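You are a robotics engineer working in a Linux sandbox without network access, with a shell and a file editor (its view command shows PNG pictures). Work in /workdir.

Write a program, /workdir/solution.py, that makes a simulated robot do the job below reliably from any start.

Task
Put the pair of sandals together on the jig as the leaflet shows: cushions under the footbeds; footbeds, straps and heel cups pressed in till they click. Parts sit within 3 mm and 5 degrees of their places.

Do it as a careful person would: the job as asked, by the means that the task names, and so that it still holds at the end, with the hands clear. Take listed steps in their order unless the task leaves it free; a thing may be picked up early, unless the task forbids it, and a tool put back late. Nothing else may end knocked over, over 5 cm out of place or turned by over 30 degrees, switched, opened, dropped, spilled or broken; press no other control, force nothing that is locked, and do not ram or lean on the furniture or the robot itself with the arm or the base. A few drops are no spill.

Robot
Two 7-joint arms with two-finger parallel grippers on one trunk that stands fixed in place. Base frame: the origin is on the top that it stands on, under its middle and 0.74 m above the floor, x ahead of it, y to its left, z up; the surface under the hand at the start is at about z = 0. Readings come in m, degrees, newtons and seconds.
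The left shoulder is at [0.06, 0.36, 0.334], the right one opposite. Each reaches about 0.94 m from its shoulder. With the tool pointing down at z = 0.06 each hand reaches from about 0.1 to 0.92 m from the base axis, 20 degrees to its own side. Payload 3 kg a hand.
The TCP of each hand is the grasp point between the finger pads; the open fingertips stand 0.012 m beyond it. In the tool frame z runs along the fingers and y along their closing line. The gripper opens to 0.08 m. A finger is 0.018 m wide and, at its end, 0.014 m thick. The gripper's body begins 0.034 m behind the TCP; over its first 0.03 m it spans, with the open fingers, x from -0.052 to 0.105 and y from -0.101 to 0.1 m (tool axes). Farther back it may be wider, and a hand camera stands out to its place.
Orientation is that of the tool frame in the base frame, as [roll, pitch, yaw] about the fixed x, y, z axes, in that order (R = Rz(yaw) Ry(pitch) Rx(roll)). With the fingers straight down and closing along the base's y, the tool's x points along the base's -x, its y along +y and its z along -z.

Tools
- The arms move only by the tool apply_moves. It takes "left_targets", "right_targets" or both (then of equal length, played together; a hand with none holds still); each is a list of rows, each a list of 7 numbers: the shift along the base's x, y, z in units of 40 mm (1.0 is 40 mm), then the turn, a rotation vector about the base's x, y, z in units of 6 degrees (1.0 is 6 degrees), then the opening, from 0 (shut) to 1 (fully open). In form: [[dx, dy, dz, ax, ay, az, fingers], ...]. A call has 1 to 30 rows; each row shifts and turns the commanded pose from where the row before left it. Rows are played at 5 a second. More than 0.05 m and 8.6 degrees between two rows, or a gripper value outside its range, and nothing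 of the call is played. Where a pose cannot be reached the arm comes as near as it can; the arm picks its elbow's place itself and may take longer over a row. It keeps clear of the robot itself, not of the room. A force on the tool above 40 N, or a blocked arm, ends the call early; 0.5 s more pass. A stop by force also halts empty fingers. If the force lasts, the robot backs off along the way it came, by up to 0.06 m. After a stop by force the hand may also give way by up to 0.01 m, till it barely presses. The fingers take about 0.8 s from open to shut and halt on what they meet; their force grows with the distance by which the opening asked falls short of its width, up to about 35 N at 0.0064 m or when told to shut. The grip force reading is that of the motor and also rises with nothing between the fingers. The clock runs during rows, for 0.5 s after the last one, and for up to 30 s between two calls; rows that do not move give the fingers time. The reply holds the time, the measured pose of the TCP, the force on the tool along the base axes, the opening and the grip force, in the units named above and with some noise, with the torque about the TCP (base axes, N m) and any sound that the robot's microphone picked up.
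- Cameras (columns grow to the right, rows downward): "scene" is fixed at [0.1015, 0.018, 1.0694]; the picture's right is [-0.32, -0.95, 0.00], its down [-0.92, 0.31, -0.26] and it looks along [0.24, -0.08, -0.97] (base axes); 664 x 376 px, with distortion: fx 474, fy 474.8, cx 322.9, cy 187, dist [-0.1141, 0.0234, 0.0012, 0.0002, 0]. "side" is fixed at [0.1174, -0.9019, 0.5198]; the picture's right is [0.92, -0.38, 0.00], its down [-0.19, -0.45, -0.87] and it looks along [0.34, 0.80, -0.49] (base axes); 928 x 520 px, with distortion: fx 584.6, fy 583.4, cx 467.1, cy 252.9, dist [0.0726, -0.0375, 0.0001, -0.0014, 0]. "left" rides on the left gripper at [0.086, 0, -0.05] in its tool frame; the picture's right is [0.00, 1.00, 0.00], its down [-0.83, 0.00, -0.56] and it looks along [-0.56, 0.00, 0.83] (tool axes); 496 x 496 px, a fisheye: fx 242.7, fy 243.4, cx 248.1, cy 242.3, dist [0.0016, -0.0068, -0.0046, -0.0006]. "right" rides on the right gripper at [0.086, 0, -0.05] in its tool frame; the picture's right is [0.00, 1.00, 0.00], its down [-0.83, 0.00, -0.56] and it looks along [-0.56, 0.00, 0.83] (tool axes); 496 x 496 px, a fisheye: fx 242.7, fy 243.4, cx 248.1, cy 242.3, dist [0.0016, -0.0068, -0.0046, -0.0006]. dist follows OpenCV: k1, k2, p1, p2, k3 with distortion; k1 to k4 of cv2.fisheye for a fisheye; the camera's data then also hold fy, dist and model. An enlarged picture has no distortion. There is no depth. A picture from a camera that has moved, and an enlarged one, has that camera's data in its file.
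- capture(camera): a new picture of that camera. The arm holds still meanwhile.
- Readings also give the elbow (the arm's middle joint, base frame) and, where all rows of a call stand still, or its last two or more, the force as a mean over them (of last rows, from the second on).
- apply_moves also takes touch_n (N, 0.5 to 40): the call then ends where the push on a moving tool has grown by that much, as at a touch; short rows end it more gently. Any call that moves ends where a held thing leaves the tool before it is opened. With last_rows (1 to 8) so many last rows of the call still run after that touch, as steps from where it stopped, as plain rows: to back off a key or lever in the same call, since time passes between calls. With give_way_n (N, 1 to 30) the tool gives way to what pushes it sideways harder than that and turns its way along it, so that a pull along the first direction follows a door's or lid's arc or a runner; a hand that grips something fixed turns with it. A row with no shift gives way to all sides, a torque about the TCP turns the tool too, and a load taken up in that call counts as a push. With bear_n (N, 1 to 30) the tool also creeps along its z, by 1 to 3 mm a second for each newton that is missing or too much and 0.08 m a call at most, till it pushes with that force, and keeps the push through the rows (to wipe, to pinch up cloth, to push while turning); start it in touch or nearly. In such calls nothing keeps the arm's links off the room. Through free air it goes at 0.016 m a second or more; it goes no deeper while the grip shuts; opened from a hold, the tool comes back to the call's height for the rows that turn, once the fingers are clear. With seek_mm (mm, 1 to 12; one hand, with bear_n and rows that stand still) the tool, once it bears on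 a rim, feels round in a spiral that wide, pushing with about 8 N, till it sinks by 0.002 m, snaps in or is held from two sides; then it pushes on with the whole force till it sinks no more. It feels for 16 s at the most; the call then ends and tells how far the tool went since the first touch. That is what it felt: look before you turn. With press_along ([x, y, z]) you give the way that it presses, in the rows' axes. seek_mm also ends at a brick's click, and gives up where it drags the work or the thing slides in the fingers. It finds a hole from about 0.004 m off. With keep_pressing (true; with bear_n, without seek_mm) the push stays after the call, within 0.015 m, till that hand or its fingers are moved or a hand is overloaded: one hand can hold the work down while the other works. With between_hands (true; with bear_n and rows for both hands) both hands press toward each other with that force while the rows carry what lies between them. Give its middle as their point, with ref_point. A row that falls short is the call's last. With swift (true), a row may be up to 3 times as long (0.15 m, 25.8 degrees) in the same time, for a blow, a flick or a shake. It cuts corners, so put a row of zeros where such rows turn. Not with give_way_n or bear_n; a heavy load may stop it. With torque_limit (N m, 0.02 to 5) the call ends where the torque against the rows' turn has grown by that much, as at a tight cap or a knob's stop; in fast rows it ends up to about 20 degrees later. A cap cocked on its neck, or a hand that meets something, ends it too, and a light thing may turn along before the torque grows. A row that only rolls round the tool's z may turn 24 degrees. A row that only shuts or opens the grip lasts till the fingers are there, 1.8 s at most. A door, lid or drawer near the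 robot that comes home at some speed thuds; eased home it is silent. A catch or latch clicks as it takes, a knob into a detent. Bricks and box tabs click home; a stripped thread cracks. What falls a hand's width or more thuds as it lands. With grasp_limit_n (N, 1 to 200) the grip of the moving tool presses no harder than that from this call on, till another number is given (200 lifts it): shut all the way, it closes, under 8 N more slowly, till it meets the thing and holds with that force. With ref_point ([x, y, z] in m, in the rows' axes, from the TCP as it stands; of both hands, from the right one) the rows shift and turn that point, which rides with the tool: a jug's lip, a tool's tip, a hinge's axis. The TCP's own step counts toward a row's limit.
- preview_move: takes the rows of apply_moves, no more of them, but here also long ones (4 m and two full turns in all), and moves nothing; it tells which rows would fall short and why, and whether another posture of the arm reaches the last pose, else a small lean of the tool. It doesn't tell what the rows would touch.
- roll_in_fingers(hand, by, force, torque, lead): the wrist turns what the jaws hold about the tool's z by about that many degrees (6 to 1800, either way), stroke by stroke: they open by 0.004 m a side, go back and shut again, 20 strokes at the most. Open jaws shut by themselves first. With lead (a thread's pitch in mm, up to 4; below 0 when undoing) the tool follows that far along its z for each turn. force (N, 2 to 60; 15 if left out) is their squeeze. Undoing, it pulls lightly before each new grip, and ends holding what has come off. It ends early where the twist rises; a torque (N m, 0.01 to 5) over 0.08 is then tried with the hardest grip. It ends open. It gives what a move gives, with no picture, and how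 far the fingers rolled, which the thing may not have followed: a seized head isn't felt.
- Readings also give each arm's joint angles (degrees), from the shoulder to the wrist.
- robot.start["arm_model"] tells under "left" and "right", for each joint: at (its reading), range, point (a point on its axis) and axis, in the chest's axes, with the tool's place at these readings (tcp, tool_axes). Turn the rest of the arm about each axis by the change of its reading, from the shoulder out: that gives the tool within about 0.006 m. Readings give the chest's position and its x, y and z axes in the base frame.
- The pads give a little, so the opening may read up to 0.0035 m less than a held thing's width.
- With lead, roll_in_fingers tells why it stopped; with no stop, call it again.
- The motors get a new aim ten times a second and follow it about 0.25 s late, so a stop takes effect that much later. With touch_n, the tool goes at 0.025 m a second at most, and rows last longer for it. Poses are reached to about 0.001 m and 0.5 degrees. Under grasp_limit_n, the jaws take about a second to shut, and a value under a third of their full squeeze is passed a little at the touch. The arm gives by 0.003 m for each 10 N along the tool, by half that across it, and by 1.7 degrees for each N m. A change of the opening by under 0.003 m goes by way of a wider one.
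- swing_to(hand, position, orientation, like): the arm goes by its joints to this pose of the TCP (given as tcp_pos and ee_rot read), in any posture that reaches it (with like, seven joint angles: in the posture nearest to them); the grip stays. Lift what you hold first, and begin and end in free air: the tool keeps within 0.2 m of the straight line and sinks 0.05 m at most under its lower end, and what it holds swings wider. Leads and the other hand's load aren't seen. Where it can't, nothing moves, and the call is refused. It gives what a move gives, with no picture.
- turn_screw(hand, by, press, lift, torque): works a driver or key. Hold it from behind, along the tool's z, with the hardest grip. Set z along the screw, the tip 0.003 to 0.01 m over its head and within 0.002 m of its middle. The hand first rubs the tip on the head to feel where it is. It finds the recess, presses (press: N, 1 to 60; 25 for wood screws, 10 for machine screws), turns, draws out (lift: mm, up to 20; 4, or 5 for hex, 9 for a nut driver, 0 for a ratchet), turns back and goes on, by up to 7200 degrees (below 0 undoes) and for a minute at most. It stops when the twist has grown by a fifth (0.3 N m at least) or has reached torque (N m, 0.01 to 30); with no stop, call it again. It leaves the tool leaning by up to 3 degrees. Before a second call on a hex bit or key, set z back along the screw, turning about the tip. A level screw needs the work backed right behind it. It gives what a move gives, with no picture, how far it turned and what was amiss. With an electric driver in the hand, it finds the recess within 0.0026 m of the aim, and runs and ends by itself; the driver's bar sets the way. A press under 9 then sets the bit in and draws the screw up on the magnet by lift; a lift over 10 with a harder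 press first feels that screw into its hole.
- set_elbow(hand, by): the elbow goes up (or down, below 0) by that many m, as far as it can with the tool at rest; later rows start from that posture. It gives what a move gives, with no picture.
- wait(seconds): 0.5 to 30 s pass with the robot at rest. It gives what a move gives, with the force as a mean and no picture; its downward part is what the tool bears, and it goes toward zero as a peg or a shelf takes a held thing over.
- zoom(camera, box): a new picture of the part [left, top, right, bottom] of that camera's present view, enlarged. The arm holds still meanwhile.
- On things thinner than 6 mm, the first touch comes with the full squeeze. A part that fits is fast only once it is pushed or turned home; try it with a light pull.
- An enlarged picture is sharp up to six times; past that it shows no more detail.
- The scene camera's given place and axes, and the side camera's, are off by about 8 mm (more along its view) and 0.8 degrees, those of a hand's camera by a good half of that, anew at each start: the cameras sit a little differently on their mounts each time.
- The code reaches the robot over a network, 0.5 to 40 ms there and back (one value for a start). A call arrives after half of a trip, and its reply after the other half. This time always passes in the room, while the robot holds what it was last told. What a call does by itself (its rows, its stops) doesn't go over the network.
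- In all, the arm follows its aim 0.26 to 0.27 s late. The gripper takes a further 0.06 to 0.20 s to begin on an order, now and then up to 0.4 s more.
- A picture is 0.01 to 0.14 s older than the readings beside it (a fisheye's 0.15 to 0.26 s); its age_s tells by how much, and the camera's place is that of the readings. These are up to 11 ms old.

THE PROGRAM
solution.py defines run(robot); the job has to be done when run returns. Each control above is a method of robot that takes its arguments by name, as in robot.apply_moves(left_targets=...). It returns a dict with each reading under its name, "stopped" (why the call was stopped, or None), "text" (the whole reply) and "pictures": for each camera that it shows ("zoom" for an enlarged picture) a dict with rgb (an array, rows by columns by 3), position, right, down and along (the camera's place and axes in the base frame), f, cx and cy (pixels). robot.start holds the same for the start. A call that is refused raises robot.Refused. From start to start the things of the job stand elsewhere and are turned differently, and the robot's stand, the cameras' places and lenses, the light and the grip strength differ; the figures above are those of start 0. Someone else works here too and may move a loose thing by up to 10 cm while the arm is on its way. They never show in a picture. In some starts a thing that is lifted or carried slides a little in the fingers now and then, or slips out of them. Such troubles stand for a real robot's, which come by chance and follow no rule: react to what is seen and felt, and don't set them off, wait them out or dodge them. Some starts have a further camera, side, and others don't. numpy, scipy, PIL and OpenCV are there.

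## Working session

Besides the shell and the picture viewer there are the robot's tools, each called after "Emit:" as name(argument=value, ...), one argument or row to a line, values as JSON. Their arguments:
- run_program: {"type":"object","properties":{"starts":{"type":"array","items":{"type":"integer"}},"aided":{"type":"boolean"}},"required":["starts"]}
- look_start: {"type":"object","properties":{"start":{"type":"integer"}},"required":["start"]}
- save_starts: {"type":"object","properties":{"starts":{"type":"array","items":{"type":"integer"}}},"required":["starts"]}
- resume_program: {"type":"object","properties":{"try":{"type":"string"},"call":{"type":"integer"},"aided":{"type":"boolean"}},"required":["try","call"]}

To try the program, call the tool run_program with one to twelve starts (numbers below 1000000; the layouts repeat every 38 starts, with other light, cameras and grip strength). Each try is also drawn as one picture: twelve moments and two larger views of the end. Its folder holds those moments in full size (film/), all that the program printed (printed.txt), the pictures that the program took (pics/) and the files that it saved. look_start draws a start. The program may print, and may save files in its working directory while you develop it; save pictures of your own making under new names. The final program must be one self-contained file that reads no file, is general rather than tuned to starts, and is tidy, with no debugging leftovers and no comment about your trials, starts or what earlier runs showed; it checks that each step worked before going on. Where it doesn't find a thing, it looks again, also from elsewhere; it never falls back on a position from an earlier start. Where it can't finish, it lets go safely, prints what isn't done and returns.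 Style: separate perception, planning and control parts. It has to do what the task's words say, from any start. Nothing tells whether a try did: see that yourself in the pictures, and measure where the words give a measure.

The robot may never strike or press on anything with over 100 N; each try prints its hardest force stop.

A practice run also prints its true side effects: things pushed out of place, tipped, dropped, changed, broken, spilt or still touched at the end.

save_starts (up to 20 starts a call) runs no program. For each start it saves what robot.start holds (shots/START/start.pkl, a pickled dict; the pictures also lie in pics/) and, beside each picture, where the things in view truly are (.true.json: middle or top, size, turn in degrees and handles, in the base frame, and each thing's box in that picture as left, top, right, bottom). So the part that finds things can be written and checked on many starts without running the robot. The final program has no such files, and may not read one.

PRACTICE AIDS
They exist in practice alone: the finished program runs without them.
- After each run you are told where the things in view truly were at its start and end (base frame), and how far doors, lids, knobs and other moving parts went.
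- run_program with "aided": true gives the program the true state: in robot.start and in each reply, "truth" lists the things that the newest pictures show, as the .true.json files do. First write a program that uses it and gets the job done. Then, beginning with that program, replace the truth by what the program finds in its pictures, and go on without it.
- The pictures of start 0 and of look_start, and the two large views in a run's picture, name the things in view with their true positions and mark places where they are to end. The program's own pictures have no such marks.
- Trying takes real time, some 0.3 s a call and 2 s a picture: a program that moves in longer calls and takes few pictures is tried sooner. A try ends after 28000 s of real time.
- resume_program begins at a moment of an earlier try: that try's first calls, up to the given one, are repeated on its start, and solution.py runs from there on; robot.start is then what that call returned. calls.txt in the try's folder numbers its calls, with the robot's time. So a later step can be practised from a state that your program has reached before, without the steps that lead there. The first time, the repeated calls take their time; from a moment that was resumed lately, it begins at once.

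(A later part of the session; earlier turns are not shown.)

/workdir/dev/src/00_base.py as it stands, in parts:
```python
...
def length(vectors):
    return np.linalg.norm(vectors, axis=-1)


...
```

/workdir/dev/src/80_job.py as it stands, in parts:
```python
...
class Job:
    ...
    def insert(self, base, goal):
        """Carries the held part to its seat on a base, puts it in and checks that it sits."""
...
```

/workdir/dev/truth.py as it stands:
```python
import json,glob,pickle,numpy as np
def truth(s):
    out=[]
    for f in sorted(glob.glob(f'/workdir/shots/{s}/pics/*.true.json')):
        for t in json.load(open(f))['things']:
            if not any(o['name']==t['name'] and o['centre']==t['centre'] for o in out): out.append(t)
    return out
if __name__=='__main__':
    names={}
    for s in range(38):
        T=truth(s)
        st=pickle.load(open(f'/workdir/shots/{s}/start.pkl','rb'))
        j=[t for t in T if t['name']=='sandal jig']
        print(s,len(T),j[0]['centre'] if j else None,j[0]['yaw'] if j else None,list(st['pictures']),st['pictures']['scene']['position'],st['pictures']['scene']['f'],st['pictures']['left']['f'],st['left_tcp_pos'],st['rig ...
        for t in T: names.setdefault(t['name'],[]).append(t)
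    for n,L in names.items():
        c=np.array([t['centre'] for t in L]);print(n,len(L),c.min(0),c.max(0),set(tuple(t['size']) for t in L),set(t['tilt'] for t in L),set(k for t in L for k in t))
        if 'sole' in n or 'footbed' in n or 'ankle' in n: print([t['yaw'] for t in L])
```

```bash
cd /workdir/dev/src; cat 80_job.py; cat ../hooks.py ../drops.py ../build.sh
```

```text
class Impasse(Setback):
    """Nothing is left to try."""


class Job:
    """Goes through the leaflet's steps, checking each and trying again where one goes wrong."""
    TRIES = 14
    PECKS = ((0, 0), (0.7, 0), (-0.7, 0), (0, 0.7), (0, -0.7), (1.5, 0), (-1.5, 0), (2.3, 0), (-2.3, 0))

    def __init__(self, robot):
        self.scene = Scene()
        self.mover = Mover(robot, self.scene)
        self.scout = Scout(self.mover, self.scene)
        self.done, self.tried, self.clicks = [], [], 0

    def work(self):
        self.mover.take_turn(HANDS[1])
        self.mover.park()
        self.scout.get_bearings()
        for kind, side in STEPS:
            self.step(kind, side)
            self.done.append((kind, side))

    @property
    def new_clicks(self):
        return self.mover.body.heard("snap") - self.mover.body.heard("pop") - self.clicks

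    def step(self, kind, side):
        self.clicks += self.new_clicks
        for_later = sorted(self.scene.loose(kind), key=lambda part: side * part.middle[1])[1:]
        for _ in range(self.TRIES):
            try:
                if self.mover.load:
                    self.set_down()
                self.scout.find_lost()
                if self.mount(kind, self.scene.base_for(kind, side), for_later):
                    return
            except Impasse:
                raise
            except Setback as setback:
                print(f"{kind.name}: {setback}")
        raise Impasse(f"the {kind.name} couldn't be put in")

    def mount(self, kind, base, for_later):
        """Brings a part into its seat, or else a step nearer to that; tells whether it sits."""
        if self.scene.lacking(kind):
            self.scout.survey([kind])
        seat, failures = seat_on(base, kind), [transfer.part for transfer in self.tried]
        for part in self.scene.loose(kind):
            if is_at(part, seat) and (self.new_clicks > 0 or not kind.clicks):
                part.base = base
                return True
        for part in sorted(self.scene.loose(kind), key=lambda part: failures.count(part) + 2.5 * (part in for_later)):
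            planner = self.mover.planner(part)
            if transfer := planner.to_seat(part, seat, self.tried):
                self.pick(transfer)
                self.insert(base, transfer.goal)
                return True
            if transfer := planner.relay(part, self.tried) or planner.clearance(part, self.tried):
                self.pick(transfer)
                self.set_down(carry(transfer.goal, transfer.part.kind.shape.middle) * (1, 1, 0))
                self.tried.pop()
                return False
        raise Impasse(f"no {kind.name} was found that a hand can take")

    def pick(self, transfer):
        mover, part, hold = self.mover, transfer.part, transfer.hold
        grasp = inverse(part.pose) @ transfer.pick.tool
        self.tried.append(transfer)
        mover.take_turn(transfer.hand)
        arm = mover.arm
        mover.go(transfer.pick.postures, transfer.pick.costs)
        arm.grip(transfer.pick.opening)
        self.look_at(part, 5 * MM)
        self.scout.glance(arm.view(), part.middle)
        room = mover.planner(part).room(part.pose @ grasp, part, hold, leeway=0.7 * MM)
        if room is None:
            raise Setback("there is no room for the hand")
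        arm.grip(room[0])
        arm.settle(raised(part.pose @ grasp, transfer.pick.lift), 1.5 * MM)
        with mover.descent():
            arm.move(raised(part.pose @ grasp, 20 * MM), 12 * MM)
            self.look_at(part, 3 * MM)
            if arm.move(part.pose @ grasp, 5 * MM, touch_n=6) and arm.tool[2, 3] > (part.pose @ grasp)[2, 3] + 2.5 * MM:
                raise Setback("the hand met something on its way down")
            arm.settle(part.pose @ grasp, 0.7 * MM)
            arm.grip(0)
            if not -4.5 * MM < arm.opening - hold.width * MM < 3 * MM:
                arm.grip(room[0])
                self.scene.lose(part)
                raise Setback(f"the {part.kind.name} isn't between the fingers as it should be")
            in_hand = inverse(grasp)
            in_hand[[0, 2], 3] = (inverse(arm.tool) @ part.pose)[[0, 2], 3]
            mover.load, mover.body.let_slip = Load(part, hold, in_hand), False
        self.look_at_load()

    def look_at(self, part, reach):
        if not self.scout.track(part, reach=reach):
            self.scene.lose(part)
            raise Setback(f"the {part.kind.name} isn't where it was")

    def look_at_load(self):
        if not self.scout.measure_load():
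            raise Setback(f"the {self.mover.load.part.kind.name} can't be made out in the fingers")

    def insert(self, base, goal):
        """Carries the held part to its seat on a base, puts it in and checks that it sits."""
        mover, arm, (part, hold, in_hand) = self.mover, self.mover.arm, self.mover.load
        on_base, kind = inverse(base.pose) @ goal, part.kind
        above = Thing(kind, raised(goal, 2 * MM))
        stop = mover.planner(part).stop(arm.hand, above.pose @ inverse(in_hand), above, hold, leeway=MM)
        if stop is None:
            raise Setback("as it sits in the fingers it can't be put in")
        mover.go(stop.postures, stop.costs)
        self.look_at_load()
        self.scout.track(base, play(2, 2, 0.5, 0, 0, 1.5), 3 * MM)
        arm.settle(raised(base.pose @ on_base, stop.lift) @ inverse(mover.load.pose), 2 * MM)
        with mover.descent():
            self.feel_in(base, on_base)
            self.let_go(stop.opening)
            part.pose = raised(base.pose @ on_base, -kind.drop * MM)
            near = arm.view(part)
        if not (self.new_clicks > 0 if kind.clicks else self.scout.sits(part, [arm.view(part), near])):
            raise Setback("it doesn't sit right")
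        part.base = base

    def feel_in(self, base, on_base):
        """Lowers the held part into its seat, a little to another side each time that it meets the rim instead."""
        mover, arm, kind = self.mover, self.mover.arm, self.mover.load.part.kind
        rim, presses = (kind.lead - kind.drop) * MM, 0

        def tool_at(height):
            return raised(base.pose @ on_base, height) @ inverse(mover.load.pose)

        for ahead, aside in self.PECKS:
            arm.move(tool_at(rim + 5 * MM), 12 * MM)
            self.look_at_load()
            self.scout.track(base, play(0.7, 0.7, 0.3, 0, 0, 0.4), 1.5 * MM)
            offset = frame(MM * (aside * arm.tool[:3, 1] + ahead * np.cross(Z, arm.tool[:3, 1])))
            arm.settle(offset @ tool_at(rim + 2 * MM), 0.55 * MM)
            arm.plunge(offset @ tool_at(rim - 2 * MM), rim + 2 * MM, 5)
            height = arm.tool[2, 3] - tool_at(0)[2, 3]
            tips = carry(arm.tool, finger_skin(arm.opening))[:, 2].min() - base.pose[2, 3] - SOLE_TOP * MM
            if kind.drop and tips < 0.7 * MM:
                return arm.move(raised(arm.tool, 1.4 * MM - tips))
            if not kind.clicks and height < (-MM if kind.drop else 2 * MM):
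                return None
            if kind.clicks and height < 2 * MM and self.new_clicks <= 0:
                arm.bear_down(14 + 4 * presses, 8)
                presses += 1
            if self.new_clicks > 0:
                return None
            mover.check_load()
            if presses == 3:
                break
        raise Setback("it doesn't go into its place")

    def let_go(self, opening):
        self.mover.load = None
        self.mover.arm.grip(opening)

    def set_down(self, *spots):
        """Lays the held part on a free place of the table, at one of the given spots if that can be."""
        mover, arm = self.mover, self.mover.arm
        seen = self.scout.measure_load()
        part, hold, in_hand = mover.load
        planner = mover.planner(part)
        berth = planner.berth(arm.hand, part.kind, hold, in_hand, [*spots, *planner.free_spots])
        if berth is None:
            return self.lower_here()
        mover.go(berth.stop.postures, berth.stop.costs)
        seen &= self.scout.measure_load()
        with mover.descent():
            if seen and is_at(part, arm.tool @ in_hand):
                arm.move(raised(berth.stop.tool, 12 * MM), 12 * MM)
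            arm.move(raised(berth.stop.tool, -2 * MM), 3 * MM, touch_n=4)
            self.let_go(berth.stop.opening)
            part.pose = berth.rest
        return self.look_at(part, 7 * MM)

    def lower_here(self):
        """Lowers the held part straight down till it touches something, and lets go."""
        arm, part = self.mover.arm, self.mover.load.part
        with self.mover.descent():
            arm.move(raised(arm.tool, -arm.tool[2, 3]), 5 * MM, touch_n=3)
            part.pose = arm.tool @ self.mover.load.pose
            self.scene.lose(part)
            self.let_go(arm.opening + 12 * MM)

    def wind_up(self):
        """Lets go of what is still held, takes the hand clear and tells what isn't done."""
        for way_out in (self.set_down, self.lower_here):
            if self.mover.load:
                with suppress(Setback):
                    way_out()
        with suppress(Setback):
            self.mover.park()
        names = {side: name for name, side in SIDES.items()}
        left_over = [f"{kind.name} of the {names[side]} sandal" for kind, side in STEPS[len(self.done):]]
        print("Not put in: " + ", ".join(left_over) if left_over else "Both sandals are together.")


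def run(robot):
    job = Job(robot)
    try:
        job.work()
    except Setback as setback:
        print(f"Giving up: {setback}")
    job.wind_up()


# ---- development hooks (not part of the final program) ----
import os, pickle, time, traceback, json
np.set_printoptions(precision=2,suppress=True,linewidth=220)
_LOG=open('dev.txt','w',buffering=1); _N=[0]; _J=[None]; _TRUTH=[None]; _T0=time.time()
def _log(*a):
    t=_J[0].mover.body.readings['time'] if _J[0] else 0
    print(f'{t:7.1f}',*a,file=_LOG)
def _e(a,b):
    s,r=difference(b,a); return np.r_[s/MM,r/DEG].round(1)
def _overlay(v,t,others,text):
    im=v.rgb[...,::-1].copy()
    for p,c in ((t[0],None),):
        tr=_trace(v,p,others,max(.5*MM,1.3*v.pixel_size(p.middle)))
        met=(tr.strengths*np.exp(-.5*(tr.distances/max(.8*MM,1.3*v.pixel_size(p.middle)))**2)).max(1,initial=0)
        for u,m in zip(v.project(tr.points),met): cv2.circle(im,tuple(int(round(a)) for a in u),1,(0,255,0) if m>.35 else (0,0,255),-1)
    cv2.putText(im,text,(3,14),0,.45,(0,0,0),3);cv2.putText(im,text,(3,14),0,.45,(0,255,255),1)
    return im
_trace=trace_edges; _align=align
def _true(kind,pose):
    if not _TRUTH[0]: return ''
    m=Thing(kind,pose).middle; L=[t for t in _TRUTH[0] if t['name'].replace('sandal ','')==kind.name]
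    if not L: return ''
    t=min(L,key=lambda t:length(m-t['centre'])); per=360/kind.turns
    dy=(np.degrees(np.arctan2(pose[1,0],pose[0,0]))-t['yaw']-(90 if kind is JIG else 0)+per/2)%per-per/2
    return f"TRUE-err {((m-t['centre'])/MM).round(1)} yaw {dy*(kind.turns<3):.1f} tilt {lean(pose)/DEG:.1f}/{t['tilt']}"
def align(views,thing,others,loose,reach,pivot=None,**k):
    import sys
    who=sys._getframe(1).f_code.co_name; corr=views[0].eye.correction
    m=_align(views,thing,others,loose,reach,pivot,**k)
    if _IN: _ML.append((views,Thing(thing.kind,thing.pose),list(others),loose,reach,pivot,m)); return m
    if who in('matches','<listcomp>','<genexpr>','glance','fitted'): return m
    return _rec(who,corr,views,thing,others,loose,reach,pivot,m,k)
_IN=[]
def _group(name):
    f=getattr(Scout,name)
    def g(self,*a):
        _IN.append(1); _ML.clear()
        try: return f(self,*a)
        finally:
            _IN.clear()
            if _ML:
                i=max(range(len(_ML)),key=lambda i:_ML[i][-1].edges+any(t.pose is _ML[i][-1].pose for t in self.scene.things))
                _rec(name+(f'*{i}' if i else ''),_ML[0][0][0].eye.correction,*_ML[0][:-1],_ML[i][-1],{})
    setattr(Scout,name,g)
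for _n in ('measure_load','sits','study'): _group(_n)
_ML=[]
def _rec(who,corr,views,thing,others,loose,reach,pivot,m,k):
    _N[0]+=1; v=views[0]
    _log(f'  #{_N[0]} {who} {thing.kind.name} e{m.edges:.2f} c{m.colour:.2f} s{m.sight:.2f} d',_e(m.pose,thing.pose),_true(thing.kind,m.pose), _e(v.eye.correction,np.eye(4)) if k else '')
    os.makedirs('fits',exist_ok=True)
    try: cv2.imwrite(f'fits/{_N[0]}.jpg',_overlay(v,[Thing(thing.kind,m.pose)],others,f'{_N[0]} {who} {thing.kind.name} {m.edges:.2f}'),[1,85])
    except Exception as e: _log('overlay',e)
    pickle.dump(dict(who=who,views=[x.no for x in views],corr=corr,cast=v.eye.cast,kind=thing.kind.name,pose=thing.pose,others=[(o.kind.name,o.pose) for o in others],loose=loose,reach=reach,pivot=pivot,out=tuple(m),truth=_TRUTH[0]),open('fits.pkl','ab'))
    return m
_view=Arm.view; _V=[0]
def _v(self,*a,**k):
    v=_view(self,*a,**k); _V[0]+=1; v.no=_V[0]
    d={k:x for k,x in v.__dict__.items() if k not in('eye','rgb')}; d['jpg']=cv2.imencode('.jpg',v.rgb[...,::-1],[1,96,cv2.IMWRITE_JPEG_SAMPLING_FACTOR,cv2.IMWRITE_JPEG_SAMPLING_FACTOR_444])[1]; d['hand']=self.hand; d['corr']=v.eye.correction; d['cast']=v.eye.cast; d['time']=self.body.readings['time']
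    pickle.dump(d,open('views.pkl','ab')); return v
Arm.view=_v
def _wrap(cls,name,fmt=lambda *a,**k:'',post=None):
    f=getattr(cls,name,None)
    if f is None: return
    def g(self,*a,**k):
        _log(name,fmt(*a,**k))
        try: r=f(self,*a,**k)
        except Setback as s:
            if not hasattr(s,'seen'): s.seen=1; _log('SETBACK in',name,':',s,np.round(_J[0].mover.arm.reading('joint angles')))
            raise
        if post: post(self,r)
        return r
    setattr(cls,name,g)
def _dump(tag):
    j=_J[0]; sc=j.scene
    pickle.dump(dict(things=[(t.kind.name,t.pose,t.merit,None if t.base is None else sc.things.index(t.base)) for t in sc.things],obstacles=sc.obstacles.astype(np.float16)[:0 if tag[0]=='t' else None],bare=sc.bare.astype(np.float16)[:0 if tag[0]=='t' else None],eyes={h:(a.eye.correction,a.eye.cast) for h,a in j.mover.arms.items()},model=_START['arm_model'],chest=_START['chest position']),open(f'scene_{tag}.pkl','wb'))
def _post_bear(self,r):
    for t in self.scene.things: _log('   found',t.kind.name,t.middle.round(3),round(t.merit,2),'lean',round(lean(t.pose)/DEG))
    _dump('0')
_wrap(Scout,'get_bearings',post=_post_bear)
for _n in ('survey','calibrate'): _wrap(Scout,_n)
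_wrap(Scout,'search_near',lambda p,k:f'{p.round(3)} {[x.name for x in k]}')
_wrap(Scout,'study',lambda g:f'{g.kind.name} {g.middle.round(3)} {g.merit:.2f}')
_wrap(Job,'step',lambda k,s:f'======== {k.name} {s} real {time.time()-_T0:.0f} cpu {time.process_time():.0f}')
_wrap(Job,'pick',lambda t:_dump('t%d'%_J[0].mover.body.readings['time']) or f'{t.hand} {t.part.kind.name} at {t.part.middle.round(3)} lean {lean(t.part.pose)/DEG:.0f} hold {np.round(t.hold.point)} w{t.hold.width:.0f} tilt {lean(t.pick.tool@frame(rotation=DOWN))/DEG:.0f} cost {t.cost:.1f} lift {t.pick.lift:.3f}')
for _n in ('insert','set_down','lower_here','wind_up','inspect'): _wrap(Job,_n)
_call=Body.call
def _c(self,control,**k):
    try: r=_call(self,control,**k)
    except Setback as s: _log('    REFUSED',control,k.get('position'),np.round(k.get('like',0)),s); raise
    R=self.readings; extra=[x for x in R['text'].split('\n') if not x.startswith(('left_','left joints','right_','right joints','chest','time','stopped','truth','stops so far'))]
    h=_J[0].mover.arm.hand
    if control!='wait' or r or extra:
        rows=k.get(h+'_targets'); d=f"{len(rows)}x {(np.sum(rows,0)[:3]*40).round(1)} f{rows[-1][6]*80:.0f}" if rows else ''
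        _log('   ',control[:5],d,{a:b for a,b in k.items() if a.endswith(('_n','_mm'))} or '',R[h+'_tcp_pos'],'F',R[h+'_wrist_force'],'op',R[h+'_opening'],(r or '').replace('stopped in ','').replace('the force on the tool changed by as much as was asked','TOUCH').split('; the comm')[0][:150],[e[:110] for e in extra] or '',np.round(R[h+'_joint angles']) if control=='swing_to' else '')
    return r
Body.call=_c
_run=run
def run(robot):
    global _START
    _START=robot.start
    class Proxy:
        def __getattr__(self,n):
            f=getattr(robot,n)
            if n in('start','Refused'): return f
            def g(**k):
                r=f(**k)
                if 'truth' in r: _TRUTH[0]=r['truth']
                return r
            return g
    init=Job.__init__
    def _i(self,r): init(self,r); _J[0]=self
    Job.__init__=_i
    import threading,_thread
    dog=threading.Timer(2400,_thread.interrupt_main); dog.daemon=True; dog.start()
    dog2=threading.Timer(2500,lambda:os._exit(1)); dog2.daemon=True; dog2.start()
    try: _run(Proxy())
    except (Exception,KeyboardInterrupt): traceback.print_exc(file=_LOG); print(traceback.format_exc()[-900:])
    dog.cancel(); dog2.cancel()
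    _dump('end'); _log('END real',round(time.time()-_T0),'cpu',round(time.process_time()))

# practice only: let go of some parts on their way, to exercise the recovery
_R=np.random.default_rng(); _DROP=[False]; _step=Job.step; _swing=Arm.swing
def _s(self,kind,side):
    _DROP[0]=_R.random()<.55; return _step(self,kind,side)
Job.step=_s
def _w(self,posture,*a):
    if _DROP[0] and _J[0].mover.load:
        _DROP[0]=False; _swing(self,self.posture+_R.uniform(.15,.9)*(posture-self.posture)); _log('INJECTED DROP')
        self.grip(WIDEST); self.body.rest(); self.grip(0); self.body.let_slip=True; return 'the held thing left the tool'
    return _swing(self,posture,*a)
Arm.swing=_w
#!/bin/bash
cd /workdir/dev; cat src/*.py > ../solution.py; if [ "$1" != final ]; then cat hooks.py $1 >> ../solution.py; fi; python -m pyflakes ../solution.py 2>/dev/null | head; python -m py_compile ../solution.py; wc -l ../solution.py
```

```bash
cd /workdir/runs; for s in 19 29 30 8 12 5; do echo "== $s"; grep -n -B3 "no way to a pose\|falls short" 027_start$s/dev.txt | cut -c1-210 | head -24; done
```

```text
== 19
379-  555.1     REFUSED swing_to [0.2584605619340801, -0.11701785952384133, 0.09006888963515078] [-21.  -0.  60. 165. -99.   6.  56.] the robot refused a call (it found no way there; nothing moved)
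380-  556.1     swing   [0.2651, -0.1191, 0.0908] F [-0.4, 0.1, -0.4] op 0.0557   [-20.  -1.  58. 165. -98.   7.  56.]
381-  556.1     REFUSED swing_to [0.2584605619340801, -0.11701785952384133, 0.09006888963515078] [-21.  -0.  60. 165. -99.   6.  56.] the robot refused a call (it found no way there; nothing moved)
382:  556.1 SETBACK in pick : there is no way to a pose [-20.  -1.  58. 165. -98.   7.  56.]
--
400-  558.5     REFUSED swing_to [0.23842445965422088, -0.1131763564135146, 0.08705531691837132] [ -20.    1.   61.  165. -103.    5.   59.] the robot refused a call (it found no way there; nothing moved)
401-  559.4     swing   [0.2443, -0.1149, 0.0875] F [0.9, -0.2, -0.4] op 0.0557   [ -19.    0.   59.  166. -101.    6.   57.]
402-  559.4     REFUSED swing_to [0.23842445965422088, -0.1131763564135146, 0.08705531691837132] [ -20.    1.   61.  165. -103.    5.   59.] the robot refused a call (it found no way there; nothing moved)
403:  559.4 SETBACK in pick : there is no way to a pose [ -19.    0.   59.  166. -101.    6.   57.]
--
418-  559.4     REFUSED swing_to [0.1960336803379578, -0.10615836489702118, 0.08426679017371475] [ -22.    2.   68.  166. -109.    3.   63.] the robot refused a call (it found no way there; nothing moved)
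419-  559.4     REFUSED swing_to [0.22048932286120235, -0.10956093680392773, 0.08550628078034447] [ -20.    1.   63.  166. -105.    4.   60.] the robot refused a call (it found no way there; nothing moved)
420-  559.4     REFUSED swing_to [0.23276979022392666, -0.11199372182833622, 0.08652898304689713] [ -19.    1.   61.  166. -103.    5.   59.] the robot refused a call (it found no way there; nothing moved)
421:  559.4 SETBACK in pick : there is no way to a pose [ -19.    0.   59.  166. -101.    6.   57.]
--
493-  649.6     swing   [0.1977, -0.0847, 0.0922] F [0.6, 0.1, -0.1] op 0.0799   [ -9.   1.  56. 166. -99.   1.  61.]
494-  649.6     REFUSED swing_to [0.18659348701245304, -0.08586930181414622, 0.09131477024824683] [ -13.    1.   61.  166. -102.    0.   64.] the robot refused a call (it found no way there; nothing moved)
495-  649.6     REFUSED swing_to [0.19221185042347416, -0.08511553942866015, 0.0918457759196353] [ -11.    1.   58.  166. -101.    1.   62.] the robot refused a call (it found no way there; nothing moved)
496:  649.6 SETBACK in pick : there is no way to a pose [ -9.   1.  56. 166. -99.   1.  61.]
--
512-  651.1     REFUSED swing_to [0.17333402866274408, -0.08744538809764389, 0.08980389859446894] [ -12.    2.   61.  166. -104.   -0.   64.] the robot refused a call (it found no way there; nothing moved)
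513-  651.1     REFUSED swing_to [0.1827375592328982, -0.08613033530229226, 0.09085221162908325] [ -10.    1.   59.  166. -102.    0.   63.] the robot refused a call (it found no way there; nothing moved)
514-  651.1     REFUSED swing_to [0.18749446926332872, -0.08555320713278368, 0.09146734332971726] [ -10.    1.   58.  166. -101.    0.   62.] the robot refused a call (it found no way there; nothing moved)
515:  651.1 SETBACK in pick : there is no way to a pose [  -9.    1.   57.  166. -100.    0.   62.]
== 29
586- 1031.1     REFUSED swing_to [0.1650091801661496, 0.19234490933496218, 0.08413844566203091] [57. 54. 15. 81. 22. 96. 32.] the robot refused a call (it found no way there; nothing moved)
587- 1031.1     REFUSED swing_to [0.16540631519520932, 0.19278031658542305, 0.08524465473171342] [57. 53. 14. 81. 23. 96. 32.] the robot refused a call (it found no way there; nothing moved)
588- 1031.1     REFUSED swing_to [0.16562171731081793, 0.19304098452598945, 0.08586475062686011] [58. 53. 13. 81. 23. 96. 31.] the robot refused a call (it found no way there; nothing moved)
589: 1031.1 SETBACK in set_down : there is no way to a pose [58. 53. 12. 81. 24. 96. 31.]
--
606- 1034.2     REFUSED swing_to [0.1618951889629441, 0.18898301562570122, 0.07882524274204827] [55. 55. 17. 81. 20. 96. 34.] the robot refused a call (it found no way there; nothing moved)
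607- 1034.2     REFUSED swing_to [0.16411618340317538, 0.19091881475541625, 0.08226512594449606] [57. 54. 15. 81. 22. 96. 32.] the robot refused a call (it found no way there; nothing moved)
608- 1034.2     REFUSED swing_to [0.16527957204957267, 0.19204121776070074, 0.08425185083020476] [58. 54. 13. 81. 23. 96. 32.] the robot refused a call (it found no way there; nothing moved)
609: 1034.2 SETBACK in set_down : there is no way to a pose [58. 53. 12. 81. 24. 96. 31.]
--
626- 1036.8     REFUSED swing_to [0.16202407502478142, 0.18915707661856734, 0.08012543021318513] [55. 55. 17. 81. 20. 96. 34.] the robot refused a call (it found no way there; nothing moved)
627- 1036.8     REFUSED swing_to [0.16423294796792628, 0.19107777544112978, 0.08362415439949869] [57. 54. 15. 81. 22. 96. 32.] the robot refused a call (it found no way there; nothing moved)
628- 1036.8     REFUSED swing_to [0.16539005678703514, 0.19219072653387662, 0.08563875505494781] [58. 53. 13. 81. 23. 96. 32.] the robot refused a call (it found no way there; nothing moved)
629: 1036.8 SETBACK in set_down : there is no way to a pose [58. 53. 12. 81. 24. 96. 31.]
--
646- 1039.5     REFUSED swing_to [0.16178392735683955, 0.1887860266853354, 0.0792588398809656] [55. 55. 17. 81. 20. 96. 34.] the robot refused a call (it found no way there; nothing moved)
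647- 1039.5     REFUSED swing_to [0.16399990389885644, 0.19070685191042502, 0.08272992423117029] [57. 54. 15. 81. 22. 96. 32.] the robot refused a call (it found no way there; nothing moved)
648- 1039.5     REFUSED swing_to [0.16516072803192353, 0.19182142858214962, 0.08473157180940077] [58. 53. 13. 81. 23. 96. 32.] the robot refused a call (it found no way there; nothing moved)
649: 1039.5 SETBACK in set_down : there is no way to a pose [58. 53. 12. 81. 24. 96. 31.]
--
666- 1042.2     REFUSED swing_to [0.16197689853352532, 0.1890843535332592, 0.08000268555852483] [55. 55. 17. 81. 20. 96. 34.] the robot refused a call (it found no way there; nothing moved)
667- 1042.2     REFUSED swing_to [0.16420984276078124, 0.19103926625993276, 0.08355904530305974] [57. 54. 15. 81. 22. 96. 32.] the robot refused a call (it found no way there; nothing moved)
668- 1042.2     REFUSED swing_to [0.16537865598660478, 0.19217096298345537, 0.08560526200103846] [58. 53. 13. 81. 23. 96. 32.] the robot refused a call (it found no way there; nothing moved)
669: 1042.2 SETBACK in set_down : there is no way to a pose [58. 53. 12. 81. 24. 96. 31.]
== 30
192-  548.3     swing   [0.2013, -0.3751, 0.0884] F [-0.6, 0.4, 0.3] op 0.0757   [ 31.  71.  56.  86. -23.  36. 106.]
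193-  548.3     REFUSED swing_to [0.19936908608475445, -0.37480511344662537, 0.0861320424896328] [ 31.  73.  58.  85. -25.  37. 107.] the robot refused a call (it found no way there; nothing moved)
194-  548.3     REFUSED swing_to [0.20016532317791158, -0.37484705588723305, 0.08736521855774429] [ 31.  72.  57.  85. -24.  37. 106.] the robot refused a call (it found no way there; nothing moved)
195:  548.3 SETBACK in pick : there is no way to a pose [ 31.  71.  56.  86. -23.  36. 106.]
--
204-  562.0     apply 3x [  0.3  -0.6 -30.8] f42  [0.1748, -0.3639, 0.0489] F [0.8, -0.8, 0.1] op 0.0414  ["left hand out of reach, approached as far as the arm can: row 1 (row 1: the arm would meet the robot's
205-  562.7     apply 3x [  0.3  -0.6 -30.8] f42  [0.1748, -0.3639, 0.0489] F [0.2, 0.6, -0.2] op 0.0414  ["left hand out of reach, approached as far as the arm can: row 1 (row 1: the arm would meet the robot's
206-  563.5     apply 1x [ 0.   0.  19.5] f42  [0.1747, -0.3639, 0.0681] F [-0.6, 0.7, -0.6] op 0.0414   
207:  563.5 SETBACK in pick : the arm falls short of a pose [50. 75. 41. 56.  5. 74. 67.]
--
240-  607.0     swing   [0.3027, -0.4081, 0.0813] F [-0.9, 0.3, -0.7] op 0.0746   [-18.  14.  37. 163. 113. -26.  12.]
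241-  607.0     REFUSED swing_to [0.17512751688417932, -0.3645331281672829, 0.06806069156669306] [ -8.  20.  29. 163. 149. -26.  22.] the robot refused a call (it found no way there; nothing moved)
242-  607.0     REFUSED swing_to [0.2361901450537914, -0.39180969190351356, 0.0700943137457613] [-13.  17.  33. 163. 131. -26.  17.] the robot refused a call (it found no way there; nothing moved)
243:  607.0 SETBACK in pick : there is no way to a pose [-18.  14.  37. 163. 113. -26.  12.]
--
267-  623.0     REFUSED swing_to [0.17512751688417935, -0.3645331281672829, 0.06806069156669295] [ 116.  -29. -122.  163.  147.  -27.   58.] the robot refused a call (it found no way there; nothing moved)
268-  624.2     swing   [0.2093, -0.3773, 0.0834] F [0.0, -0.3, -0.2] op 0.0746   [ 100.  -27. -105.  164.  141.  -28.   61.]
269-  624.2     REFUSED swing_to [0.17512751688417935, -0.3645331281672829, 0.06806069156669295] [ 116.  -29. -122.  163.  147.  -27.   58.] the robot refused a call (it found no way there; nothing moved)
270:  624.2 SETBACK in pick : there is no way to a pose [ 100.  -27. -105.  164.  141.  -28.   61.]
--
296-  649.3     swing   [0.1967, -0.4178, 0.0852] F [0.3, -0.7, 0.1] op 0.0746   [ -6.  14.  12. 162. 151. -27.  36.]
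297-  649.3     REFUSED swing_to [0.17512751688417935, -0.3645331281672829, 0.06806069156669287] [-34.  23.  40. 161. 153. -27.  34.] the robot refused a call (it found no way there; nothing moved)
298-  649.3     REFUSED swing_to [0.1817876440130004, -0.3950276275077977, 0.07351929741274182] [-20.  19.  26. 161. 152. -27.  35.] the robot refused a call (it found no way there; nothing moved)
299:  649.3 SETBACK in pick : there is no way to a pose [ -6.  14.  12. 162. 151. -27.  36.]
== 8
274-  569.2     REFUSED swing_to [0.17128627835066212, -0.28405454491099247, 0.06805443533150934] [ 33.  51.  42. 113. -40.  14. -21.] the robot refused a call (it found no way there; nothing moved)
275-  570.0     swing   [0.1721, -0.2836, 0.0679] F [-0.4, -0.7, 0.5] op 0.0417   [ 33.  51.  43. 113. -42.  14. -20.]
276-  570.0     REFUSED swing_to [0.17128627835066212, -0.28405454491099247, 0.06805443533150934] [ 33.  51.  42. 113. -40.  14. -21.] the robot refused a call (it found no way there; nothing moved)
277:  570.0 SETBACK in pick : there is no way to a pose [ 33.  51.  43. 113. -42.  14. -20.]
--
292-  570.0     REFUSED swing_to [0.16819904919825995, -0.2851800124401159, 0.0647726073625213] [ 31.  53.  45. 111. -41.  19. -28.] the robot refused a call (it found no way there; nothing moved)
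293-  570.0     REFUSED swing_to [0.17013953067772794, -0.28425390187405747, 0.0658370305278145] [ 32.  52.  44. 112. -42.  17. -24.] the robot refused a call (it found no way there; nothing moved)
294-  570.0     REFUSED swing_to [0.17113735099710503, -0.2837356184664962, 0.06654241739625674] [ 32.  52.  43. 113. -42.  15. -22.] the robot refused a call (it found no way there; nothing moved)
295:  570.0 SETBACK in pick : there is no way to a pose [ 33.  51.  43. 113. -42.  14. -20.]
--
311-  581.5     REFUSED swing_to [0.18184199327199863, -0.29777552298144194, 0.07499764063031455] [ 22.  81.  73.  91. -61.  66. -73.] the robot refused a call (it found no way there; nothing moved)
312-  581.5     REFUSED swing_to [0.18407621377757355, -0.29864683599834846, 0.07591278501283005] [ 22.  81.  73.  91. -60.  65. -73.] the robot refused a call (it found no way there; nothing moved)
313-  581.5     REFUSED swing_to [0.1852217674814267, -0.29908978888710047, 0.07639539805030682] [ 22.  80.  72.  91. -60.  65. -73.] the robot refused a call (it found no way there; nothing moved)
314:  581.5 SETBACK in pick : there is no way to a pose [ 22.  80.  72.  91. -60.  64. -73.]
--
329-  589.9     REFUSED swing_to [0.186546561339545, -0.2992462349533897, 0.08312040847546992] [ 26.  70.  61.  89. -29.  58.  44.] the robot refused a call (it found no way there; nothing moved)
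330-  589.9     REFUSED swing_to [0.19113683023308162, -0.3011791080276591, 0.08585611012914374] [ 26.  70.  61.  89. -29.  58.  38.] the robot refused a call (it found no way there; nothing moved)
331-  589.9     REFUSED swing_to [0.19342909679950598, -0.30214409783099866, 0.08726065929582441] [ 26.  69.  61.  89. -30.  58.  35.] the robot refused a call (it found no way there; nothing moved)
332:  589.9 SETBACK in pick : there is no way to a pose [ 26.  69.  60.  88. -30.  58.  31.]
--
340-  600.4     apply 4x [ -1.4  -0.2 -36.2] f42  [0.1589, -0.288, 0.0558] F [-0.8, -0.5, 0.5] op 0.0417  ["left hand out of reach, approached as far as the arm can: row 1 (row 1: the arm would meet the robot's
341-  601.2     apply 4x [ -1.4  -0.2 -36.2] f42  [0.1589, -0.288, 0.0558] F [0.0, 0.3, -0.5] op 0.0417  ["left hand out of reach, approached as far as the arm can: row 1 (row 1: the arm would meet the robot's 
342-  601.9     apply 1x [ 0.   0.  12.8] f42  [0.1587, -0.2887, 0.069] F [-0.2, -0.1, 0.9] op 0.0417   
343:  601.9 SETBACK in pick : the arm falls short of a pose [ 26.  60.  52. 109.  -8.  26.  96.]
== 12
236-  527.5     apply 4x [  0.3  -0.1 -44.9] f50  [0.0834, 0.2209, 0.064] F [0.1, 0.6, 0.1] op 0.0501  ["right hand out of reach, approached as far as the arm can: row 1 (row 1: the arm would meet the robot's b
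237-  528.3     apply 4x [  0.3  -0.1 -44.8] f50  [0.0834, 0.2209, 0.0641] F [-0.2, 0.8, 0.2] op 0.0501  ["right hand out of reach, approached as far as the arm can: row 1 (row 1: the arm would meet the robot's
238-  529.0     apply 1x [0.  0.  4.1] f50  [0.0833, 0.2198, 0.0678] F [0.5, 0.4, -0.1] op 0.0501   
239:  529.0 SETBACK in pick : the arm falls short of a pose [  24.   54.   53.  125.  -60.   15. -198.]
--
254-  539.7     REFUSED swing_to [0.156637516042295, 0.2136534780475769, 0.06652269233439809] [ 24.  47.  50. 122. -28.  25.  42.] the robot refused a call (it found no way there; nothing moved)
255-  539.7     REFUSED swing_to [0.16178267123930407, 0.21288276146264623, 0.06656400625220854] [ 24.  47.  50. 122. -29.  25.  38.] the robot refused a call (it found no way there; nothing moved)
256-  539.7     REFUSED swing_to [0.16435088035007367, 0.21248423160269325, 0.06659560438594] [ 24.  47.  49. 122. -30.  25.  36.] the robot refused a call (it found no way there; nothing moved)
257:  539.7 SETBACK in pick : there is no way to a pose [ 24.  47.  49. 122. -30.  25.  34.]
--
265-  552.1     apply 4x [  0.    0.6 -44.7] f50  [0.0839, 0.2204, 0.0639] F [-0.2, -0.5, 0.1] op 0.0501  ["right hand out of reach, approached as far as the arm can: row 1 (row 1: the arm would meet the robot'
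266-  552.9     apply 4x [  0.    0.6 -44.7] f50  [0.0839, 0.2204, 0.0639] F [-0.1, 0.1, -0.1] op 0.0501  ["right hand out of reach, approached as far as the arm can: row 1 (row 1: the arm would meet the robot'
267-  553.6     apply 1x [0.  0.  5.3] f50  [0.0845, 0.2215, 0.0696] F [0.2, -0.6, -0.4] op 0.0501   
268:  553.6 SETBACK in pick : the arm falls short of a pose [  30.   48.   47.  122.  -97.   13. -131.]
== 5
201-  665.3     REFUSED swing_to [0.05644834080336729, -0.5376555160323644, 0.06658734720659473] [  -1.   37.  -75.  163. -137.  -21.   70.] the robot refused a call (it found no way there; nothing moved)
202-  666.4     swing   [0.1085, -0.5853, 0.0555] F [0.3, 0.6, -0.8] op 0.0752   [  -1.   35.  -75.  161. -116.  -21.   51.]
203-  666.4     REFUSED swing_to [0.05644834080336729, -0.5376555160323644, 0.06658734720659473] [  -1.   37.  -75.  163. -137.  -21.   70.] the robot refused a call (it found no way there; nothing moved)
204:  666.4 SETBACK in pick : there is no way to a pose [  -1.   35.  -75.  161. -116.  -21.   51.]
--
238-  703.9     REFUSED swing_to [0.05644834080336736, -0.5376555160323647, 0.07148734720659475] [-52.  17.   1. 163. 135. -23.   1.] the robot refused a call (it found no way there; nothing moved)
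239-  705.0     swing   [0.0621, -0.6079, 0.0764] F [0.5, 0.3, 0.1] op 0.0752   [-46.  17.  -6. 161. 119. -22.  -7.]
240-  705.0     REFUSED swing_to [0.05644834080336736, -0.5376555160323647, 0.07148734720659475] [-52.  17.   1. 163. 135. -23.   1.] the robot refused a call (it found no way there; nothing moved)
241:  705.0 SETBACK in pick : there is no way to a pose [-46.  17.  -6. 161. 119. -22.  -7.]
```

```bash
cd /workdir/dev; cat rp.py t_plan.py load.py ed.py; sed -n 1,40p smap.py
```

```text
from data import *
from mont import mont
import glob
def stream(f):
    out=[]
    with open(f,'rb') as h:
        try:
            while 1: out.append(pickle.load(h))
        except EOFError: return out
def rdir(r): return sorted(glob.glob(f'/workdir/runs/{r}' if '_' in str(r) else f'/workdir/runs/*_start{r}'))[-1]
class Views:
    def __init__(s,r): s.D=stream(rdir(r)+'/views.pkl')
    def __len__(s): return len(s.D)
    def __getitem__(s,no):
        d=dict(s.D[no-1]); v=View.__new__(View); v.__dict__.update(d); v.rgb=cv2.imdecode(d['jpg'],1)[...,::-1].copy(); v.eye=Eye(); v.eye.correction=d['corr']; v.eye.cast=d['cast']; return v
def fits(r): return [None]+stream(rdir(r)+'/fits.pkl')
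def scene(r,tag='0'):
    d=pickle.load(open(rdir(r)+f'/scene_{tag}.pkl','rb')); sc=Scene(); sc.things=[Thing(KN[n],p,m) for n,p,m,b in d['things']]
    for t,x in zip(sc.things,d['things']): t.base=None if x[3] is None else sc.things[x[3]]
    if tag[0]=='t': e=pickle.load(open(rdir(r)+'/scene_0.pkl','rb')); d.update(obstacles=e['obstacles'],bare=e['bare'])
    sc.obstacles=d['obstacles'].astype(float); sc.bare=d['bare'].astype(float)
    return {h:Chain(d['model'][h],d['chest']) for h in HANDS},sc
from rp import *
import time,sys
def scene_for(s):
    st=pickle.load(open(f'/workdir/shots/{s}/start.pkl','rb'))
    chains={h:Chain(st['arm_model'][h],st['chest position']) for h in HANDS}
    sc=Scene(); 
    for t in truth(s):
        k=tkind(t['name']); p=tpose(t)
        if t['tilt']>5: p=frame((*t['centre'][:2],0),turn(2,t['yaw']*DEG))@rests(k)[1]
        sc.things.append(Thing(k,p))
    j=sc.all_of(JIG)[0].middle
    an=[t.middle[0] for t in sc.all_of(STRAPS[2])]
    x0=max(.535,max(an)+.04) if s!=25 else .5
    P=lattice(np.arange(x0,x0+.15,.003),j[1]+np.arange(-.21,.21,.003)); W=lattice([.76],np.arange(-1,.7,.003),[1.])
    sc.obstacles=np.r_[np.c_[P,(P[:,0]-x0)*1.73],W,lattice(np.arange(-.05,.08,.003),np.arange(-.04,.04,.003),[.1])]
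    sc.bare=lattice(np.arange(.1,.66,.005),j[1]+np.arange(-.42,.42,.005),[0])
    return chains,sc
def desc(t):
    i=[h is t.hold for h in t.part.kind.holds].index(True)
    return f"{t.hand[0]}{i or ''}{'/%d'%round(180-lean(t.pick.tool)/DEG) if t.pick.tool[2,2]>-.999 else ''}:{t.cost:.0f}"
def fetch(chains,sc,part,seat):
    o=[]
    for _ in range(6):
        P=Planner(chains,sc,part); t=P.to_seat(part,seat,())
        if t: return ''.join(o)+desc(t)
        t=P.relay(part,()) or P.clearance(part,())
        if not t: break
        b=Planner(chains,sc,t.part).berth(t.hand,t.part.kind,t.hold,inverse(t.pick.tool)@t.part.pose)
        o.append(f"[{'' if t.part is part else t.part.kind.name+' '}{desc(t)}>{b.rest[0,3]:.2f},{b.rest[1,3]:.2f} L{lean(b.pose)/DEG:.0f}/{lean(b.rest)/DEG:.0f} T{180-lean(b.stop.tool)/DEG:.0f}]"); t.part.pose=b.rest
    return ''.join(o)+f'NONE[{part.kind.name} {part.middle[:2]}]'
if __name__=='__main__':
  for s in sys.argv[1:]:
    chains,sc=scene(s) if '_' in s else scene_for(int(s)); t0=time.time(); o=[]
    for kind,side in STEPS:
        base=sc.base_for(kind,side); seat=seat_on(base,kind); parts=sc.loose(kind)
        if not parts: o.append('.'); continue
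        part=max(parts,key=lambda p:p.middle[1]); o.append(fetch(chains,sc,part,seat))
        part.pose=seat; part.base=base
    print(s,' '.join(o),round(time.time()-t0),flush=True)
import glob,sys,types
def load(upto='99'):
    m=types.ModuleType('sol'); sys.modules['sol']=m
    for f in sorted(glob.glob('/workdir/dev/src/*.py')):
        if f.split('/')[-1][:2]<=upto: exec(compile(open(f).read(),f,'exec'),m.__dict__)
    return m
S=load()
globals().update({k:v for k,v in S.__dict__.items() if not k.startswith('__')})
import numpy as np
np.set_printoptions(precision=3,suppress=True,linewidth=200)
def ed(f,*pairs):
    p='/workdir/dev/src/'+f if not f.startswith('/') else f; s=open(p).read()
    for a,b in zip(pairs[::2],pairs[1::2]):
        assert s.count(a)==1,(s.count(a),a); s=s.replace(a,b)
    open(p,'w').write(s)
def between(f,a,b,new):
    p='/workdir/dev/src/'+f; s=open(p).read(); i=s.index(a); j=s.index(b,i+1) if b else len(s)
    open(p,'w').write(s[:i]+new+s[j:])
from rp import *
import sys
def smap(r,tag='end',K=500):
    ch,sc=scene(r,tag); im=np.full((int(1.2*K),int(2.2*K),3),255,np.uint8)
    def px(p): return np.c_[(1.1-p[:,1])*K,(1.0-p[:,0])*K].astype(int)
    for u in px(sc.bare[::2]): cv2.circle(im,tuple(map(int,u)),1,(235,235,235),-1)
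    P=sc.obstacles[np.argsort(sc.obstacles[:,2])]; C=cv2.applyColorMap((np.clip(P[:,2]/.33,0,1)*255).astype(np.uint8)[:,None],cv2.COLORMAP_JET)[:,0]
    for u,c,p in zip(px(P),C,P): cv2.circle(im,tuple(map(int,u)),1,(0,0,0) if p[2]>1 else tuple(map(int,c)),-1)
    for t in sc.things:
        for u in px(t.sparse_skin): cv2.circle(im,tuple(map(int,u)),1,(200,0,200),-1)
    for x in np.arange(0,1.01,.1): cv2.line(im,(0,int((1-x)*K)),(15,int((1-x)*K)),0); cv2.putText(im,f'{x:.1f}',(16,int((1-x)*K)+4),0,.35,0)
    for y in np.arange(-1,1.01,.2): cv2.putText(im,f'|{y:.1f}',(int((1.1-y)*K),im.shape[0]-4),0,.35,0)
    cv2.putText(im,str(r),(60,20),0,.6,0); return im
if __name__=='__main__':
    ims=[smap(r,K=450) for r in sys.argv[1:]]; ims+=[ims[0]*0]*(len(ims)%2)
    cv2.imwrite('/workdir/pics/m1.png',np.vstack([np.hstack(ims[i:i+2]) for i in range(0,len(ims),2)]))
```

```bash
cd /workdir; grep -l preview dev/*.py; grep -h -i -m3 -A4 "preview" runs/00*/printed.txt | cut -c1-600 | head -30; cat > /tmp/near.py <<'E'
import sys; sys.path.insert(0,'/workdir/dev')
from data import *
for s in range(38):
    o=[]
    for t in truth(s):
        c=np.array(t['centre'])
        for nm,b in (('L',(.06,.36)),('R',(.06,-.36)),('P',(0,0))):
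            d=c[:2]-b
            if length(d)<(.21 if nm!='P' else .15): o.append(f"{t['name'].replace('sandal ','')}@{nm}({d[0]*1000:.0f},{d[1]*1000:.0f})")
    print(s,' '.join(o))
E
cd dev; python /tmp/near.py
```

```text
0 heel cushion@R(101,182) right footbed@R(207,-24)
1 
2 right sole@R(178,1)
3 toe strap@L(81,-148)
4 right sole@R(175,-10) ball cushion@R(50,-190)
5 heel cushion@R(140,130) right sole@R(18,-179)
6 instep strap@P(77,-52)
7 heel cushion@L(94,-110)
8 heel cushion@R(97,72) ball cushion@R(177,55)
9 heel cushion@R(96,-119)
10 right sole@R(179,53) right footbed@R(196,-48)
11 
12 heel cushion@L(100,-104) ball cushion@L(24,-139)
13 heel cushion@P(113,49) ball cushion@L(89,-124) right footbed@R(197,-9)
14 heel cushion@P(139,-54) ball cushion@R(25,162)
15 heel cushion@L(123,-113) heel cushion@R(116,-24) right footbed@R(172,77)
16 
17 ball cushion@L(118,-91) ball cushion@R(43,116)
18 
19 toe strap@P(70,-123)
20 ball cushion@R(15,154)
21 heel cushion@R(75,-91) toe strap@R(31,-179)
22 heel cushion@R(4,136) left footbed@L(165,-111)
23 
24 heel cup@L(115,-100) right footbed@R(191,82)
25 ball cushion@P(25,-97) right sole@R(185,-58) heel cushion@R(-27,-110) toe strap@L(10,-198) instep strap@P(117,-33) toe strap@R(27,-170)
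26 heel cushion@P(93,84)
27 instep strap@R(64,125)
28 ball cushion@P(145,-9) heel cushion@R(148,-146)
29 heel cushion@R(187,-67)
30 heel cushion@P(115,15) heel cushion@R(115,-5) ball cushion@R(7,157)
31 
32 heel cushion@L(96,-90) ball cushion@R(124,45)
33 
34 heel cushion@L(40,-133) heel cup@L(117,-166) right footbed@R(47,134)
35 
36 heel cushion@R(34,154)
37 heel cup@P(70,92)
```

```bash
cd /workdir; cat dev/data.py; ls runs/027_start30; head -c 1500 runs/027_start30/calls.txt; grep -h -m2 "would meet" runs/027_start30/*.txt | cut -c1-700
```

```text
from load import *
from truth import truth
import pickle
KN={k.name:k for k in [JIG]+[s[0] for s in STEPS]}
def tkind(n): return KN.get(n.replace('sandal ',''))
def tpose(t):
    k=tkind(t['name']); R=turn(2,(t['yaw']+(90 if k is JIG else 0))*DEG)
    p=frame(np.array(t['centre'])-R@k.shape.middle,R)
    if abs(p[2,3])<.0012: p[2,3]=0
    return p
def dataset(s):
    L=pickle.load(open(f'/workdir/runs/018_start{s}/log.pkl','rb')); eyes={h:Eye() for h in HANDS}; V=[]
    for l in L:
        v=View(l['pic'],eyes[l['hand']],l['tool'],.08); v.tag=l['tag']; v.hand=l['hand']; v.q=l['q']; V.append(v)
    return V,eyes,[(tkind(t['name']),tpose(t)) for t in truth(s)]
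SETS=(5,11,16,25,27,36)
def overlay(v,things,others=(),up=1,text=''):
    im=cv2.resize(v.rgb[...,::-1],None,fx=up,fy=up,interpolation=cv2.INTER_CUBIC)
    for t in things:
        tr=trace_edges(v,t,[o for o in others if o is not t],max(.5*MM,1.3*v.pixel_size(t.middle)))
        met=(tr.strengths*np.exp(-.5*(tr.distances/max(.8*MM,1.3*v.pixel_size(t.middle)))**2)).max(1,initial=0)
        for u,m in zip(v.project(tr.points),met):
            x,y=np.round((u+.5)*up-.5).astype(int); im[y:y+1,x:x+1]=(0,255,0) if m>.35 else (0,0,255); 
            if up>1 or v.distortion is None: cv2.circle(im,(x,y),1,(0,255,0) if m>.35 else (0,0,255),-1)
    if text: cv2.putText(im,text,(3,14),0,.45,(0,0,0),3);cv2.putText(im,text,(3,14),0,.45,(0,255,255),1)
    return im
def err(a,b):
    s,r=difference(b,a); return np.r_[s/MM,r/DEG].round(2)
def calibrated(s):
    V,eyes,T=dataset(s); cal=pickle.load(open('/workdir/dev/cal18.pkl','rb'))
    for h in HANDS: eyes[h].correction=cal.get((s,h),np.eye(4))
    jig=Thing(*T[0])
    if s==36: align([v for v in V if v.hand=='right' and v.tag.startswith('tile') and v.shows(jig.sparse_skin).mean()>.3],jig,[],play(.3,.3,.3,0,0,.5),.014,mount_play=play(6,6,6,.7,.7,.7))
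    for h in HANDS:
        fs=[v for v in V if v.hand==h and v.tag.startswith('fish') and v.tag.endswith(' 0')]
        if fs: eyes[h].cast=colour_cast(fs)
    return V,eyes,[Thing(*t) for t in T]
calls.txt
dev.txt
film
film.png
fits
fits.pkl
pics
printed.txt
scene_0.pkl
scene_end.pkl
scene_t252.pkl
scene_t331.pkl
scene_t431.pkl
scene_t494.pkl
scene_t530.pkl
scene_t548.pkl
scene_t563.pkl
scene_t607.pkl
scene_t624.pkl
scene_t649.pkl
scene_t667.pkl
scene_t686.pkl
scene_t730.pkl
scene_t750.pkl
scene_t770.pkl
scene_t798.pkl
scene_t830.pkl
scene_t850.pkl
solution.py
views.pkl
1 2.6 s swing_to
2 4.7 s swing_to
3 6.6 s swing_to
4 7.6 s wait
5 7.6 s capture
6 8.2 s zoom
7 9.3 s apply_moves
8 10.3 s wait
9 10.3 s capture
10 11.5 s apply_moves
11 12.5 s wait
12 12.5 s capture
13 13.8 s swing_to
14 14.9 s wait
15 14.9 s capture
16 16.0 s apply_moves
17 17.0 s wait
18 17.0 s capture
19 18.1 s apply_moves
20 19.2 s wait
21 19.2 s capture
22 21.4 s swing_to
23 22.4 s wait
24 22.4 s capture
25 23.5 s apply_moves
26 24.5 s wait
27 24.5 s capture
28 25.7 s apply_moves
29 26.7 s wait
30 26.7 s capture
31 28.9 s swing_to
32 30.9 s swing_to
33 31.9 s wait
34 31.9 s capture
35 32.9 s apply_moves
36 34.0 s wait
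37 34.0 s capture
38 35.3 s apply_moves
39 36.3 s wait
40 36.3 s capture
41 37.5 s swing_to
42 38.5 s wait
43 38.5 s capture
44 39.7 s apply_moves
45 40.7 s wait
46 40.7 s capture
47 42.6 s apply_moves
48 43.6 s wait
49 43.7 s capture
50 51.6 s swing_to
51 52.6 s wait
52 52.6 s zoom
53 56.8 s swing_to
54 57.8 s wait
55 57.8 s zoom
56 60.2 s swing_to
57 61.2 s wait
58 61.2 s zoom
59 66.2 s swing_to
60 67.2 s wait
61 67.2 s zoom
62 68.6 s swing_to
63 69.7 s wait
64 69.7 s zoom
65 75.5 s swing_to
66 79.7 s swing_to
67 80.7 s wait
68 80.7 s zoom
69 82.4 s swing_to
70 83.4 s wait
71 83.4 s capture
72 89.7 s swing_to
73 90.7 s wait
74 90.7 s zoom
75 94.9 s swing_to
76 95.9 s wait
77 95.9 s capture
78 98.6 s swing_to
79 99.6 s wait
80 99.6 s zoom
81 106.4 s swing_to
82 107.5 s wait
83 107.5 s capture
84 111.7 s zoom
85 112.2 s zoom
86 112.7 s zoom
87 115.6 s zoom
  558.7     apply 3x [  0.2   0.  -30.4] f42  [0.1745, -0.3638, 0.0486] F [0.4, 0.5, -0.7] op 0.0414  ["left hand out of reach, approached as far as the arm can: row 3 (row 3: the arm would meet the robot's body; s"] 
  560.5     apply 7x [  0.3  -0.6 -30.8] f42 {'touch_n': 6} [0.1748, -0.3639, 0.0489] F [-0.4, -0.2, -0.7] op 0.0414  ["left hand out of reach, approached as far as the arm can: row 1 (row 1: the arm would meet the robot's body; s"] 
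```

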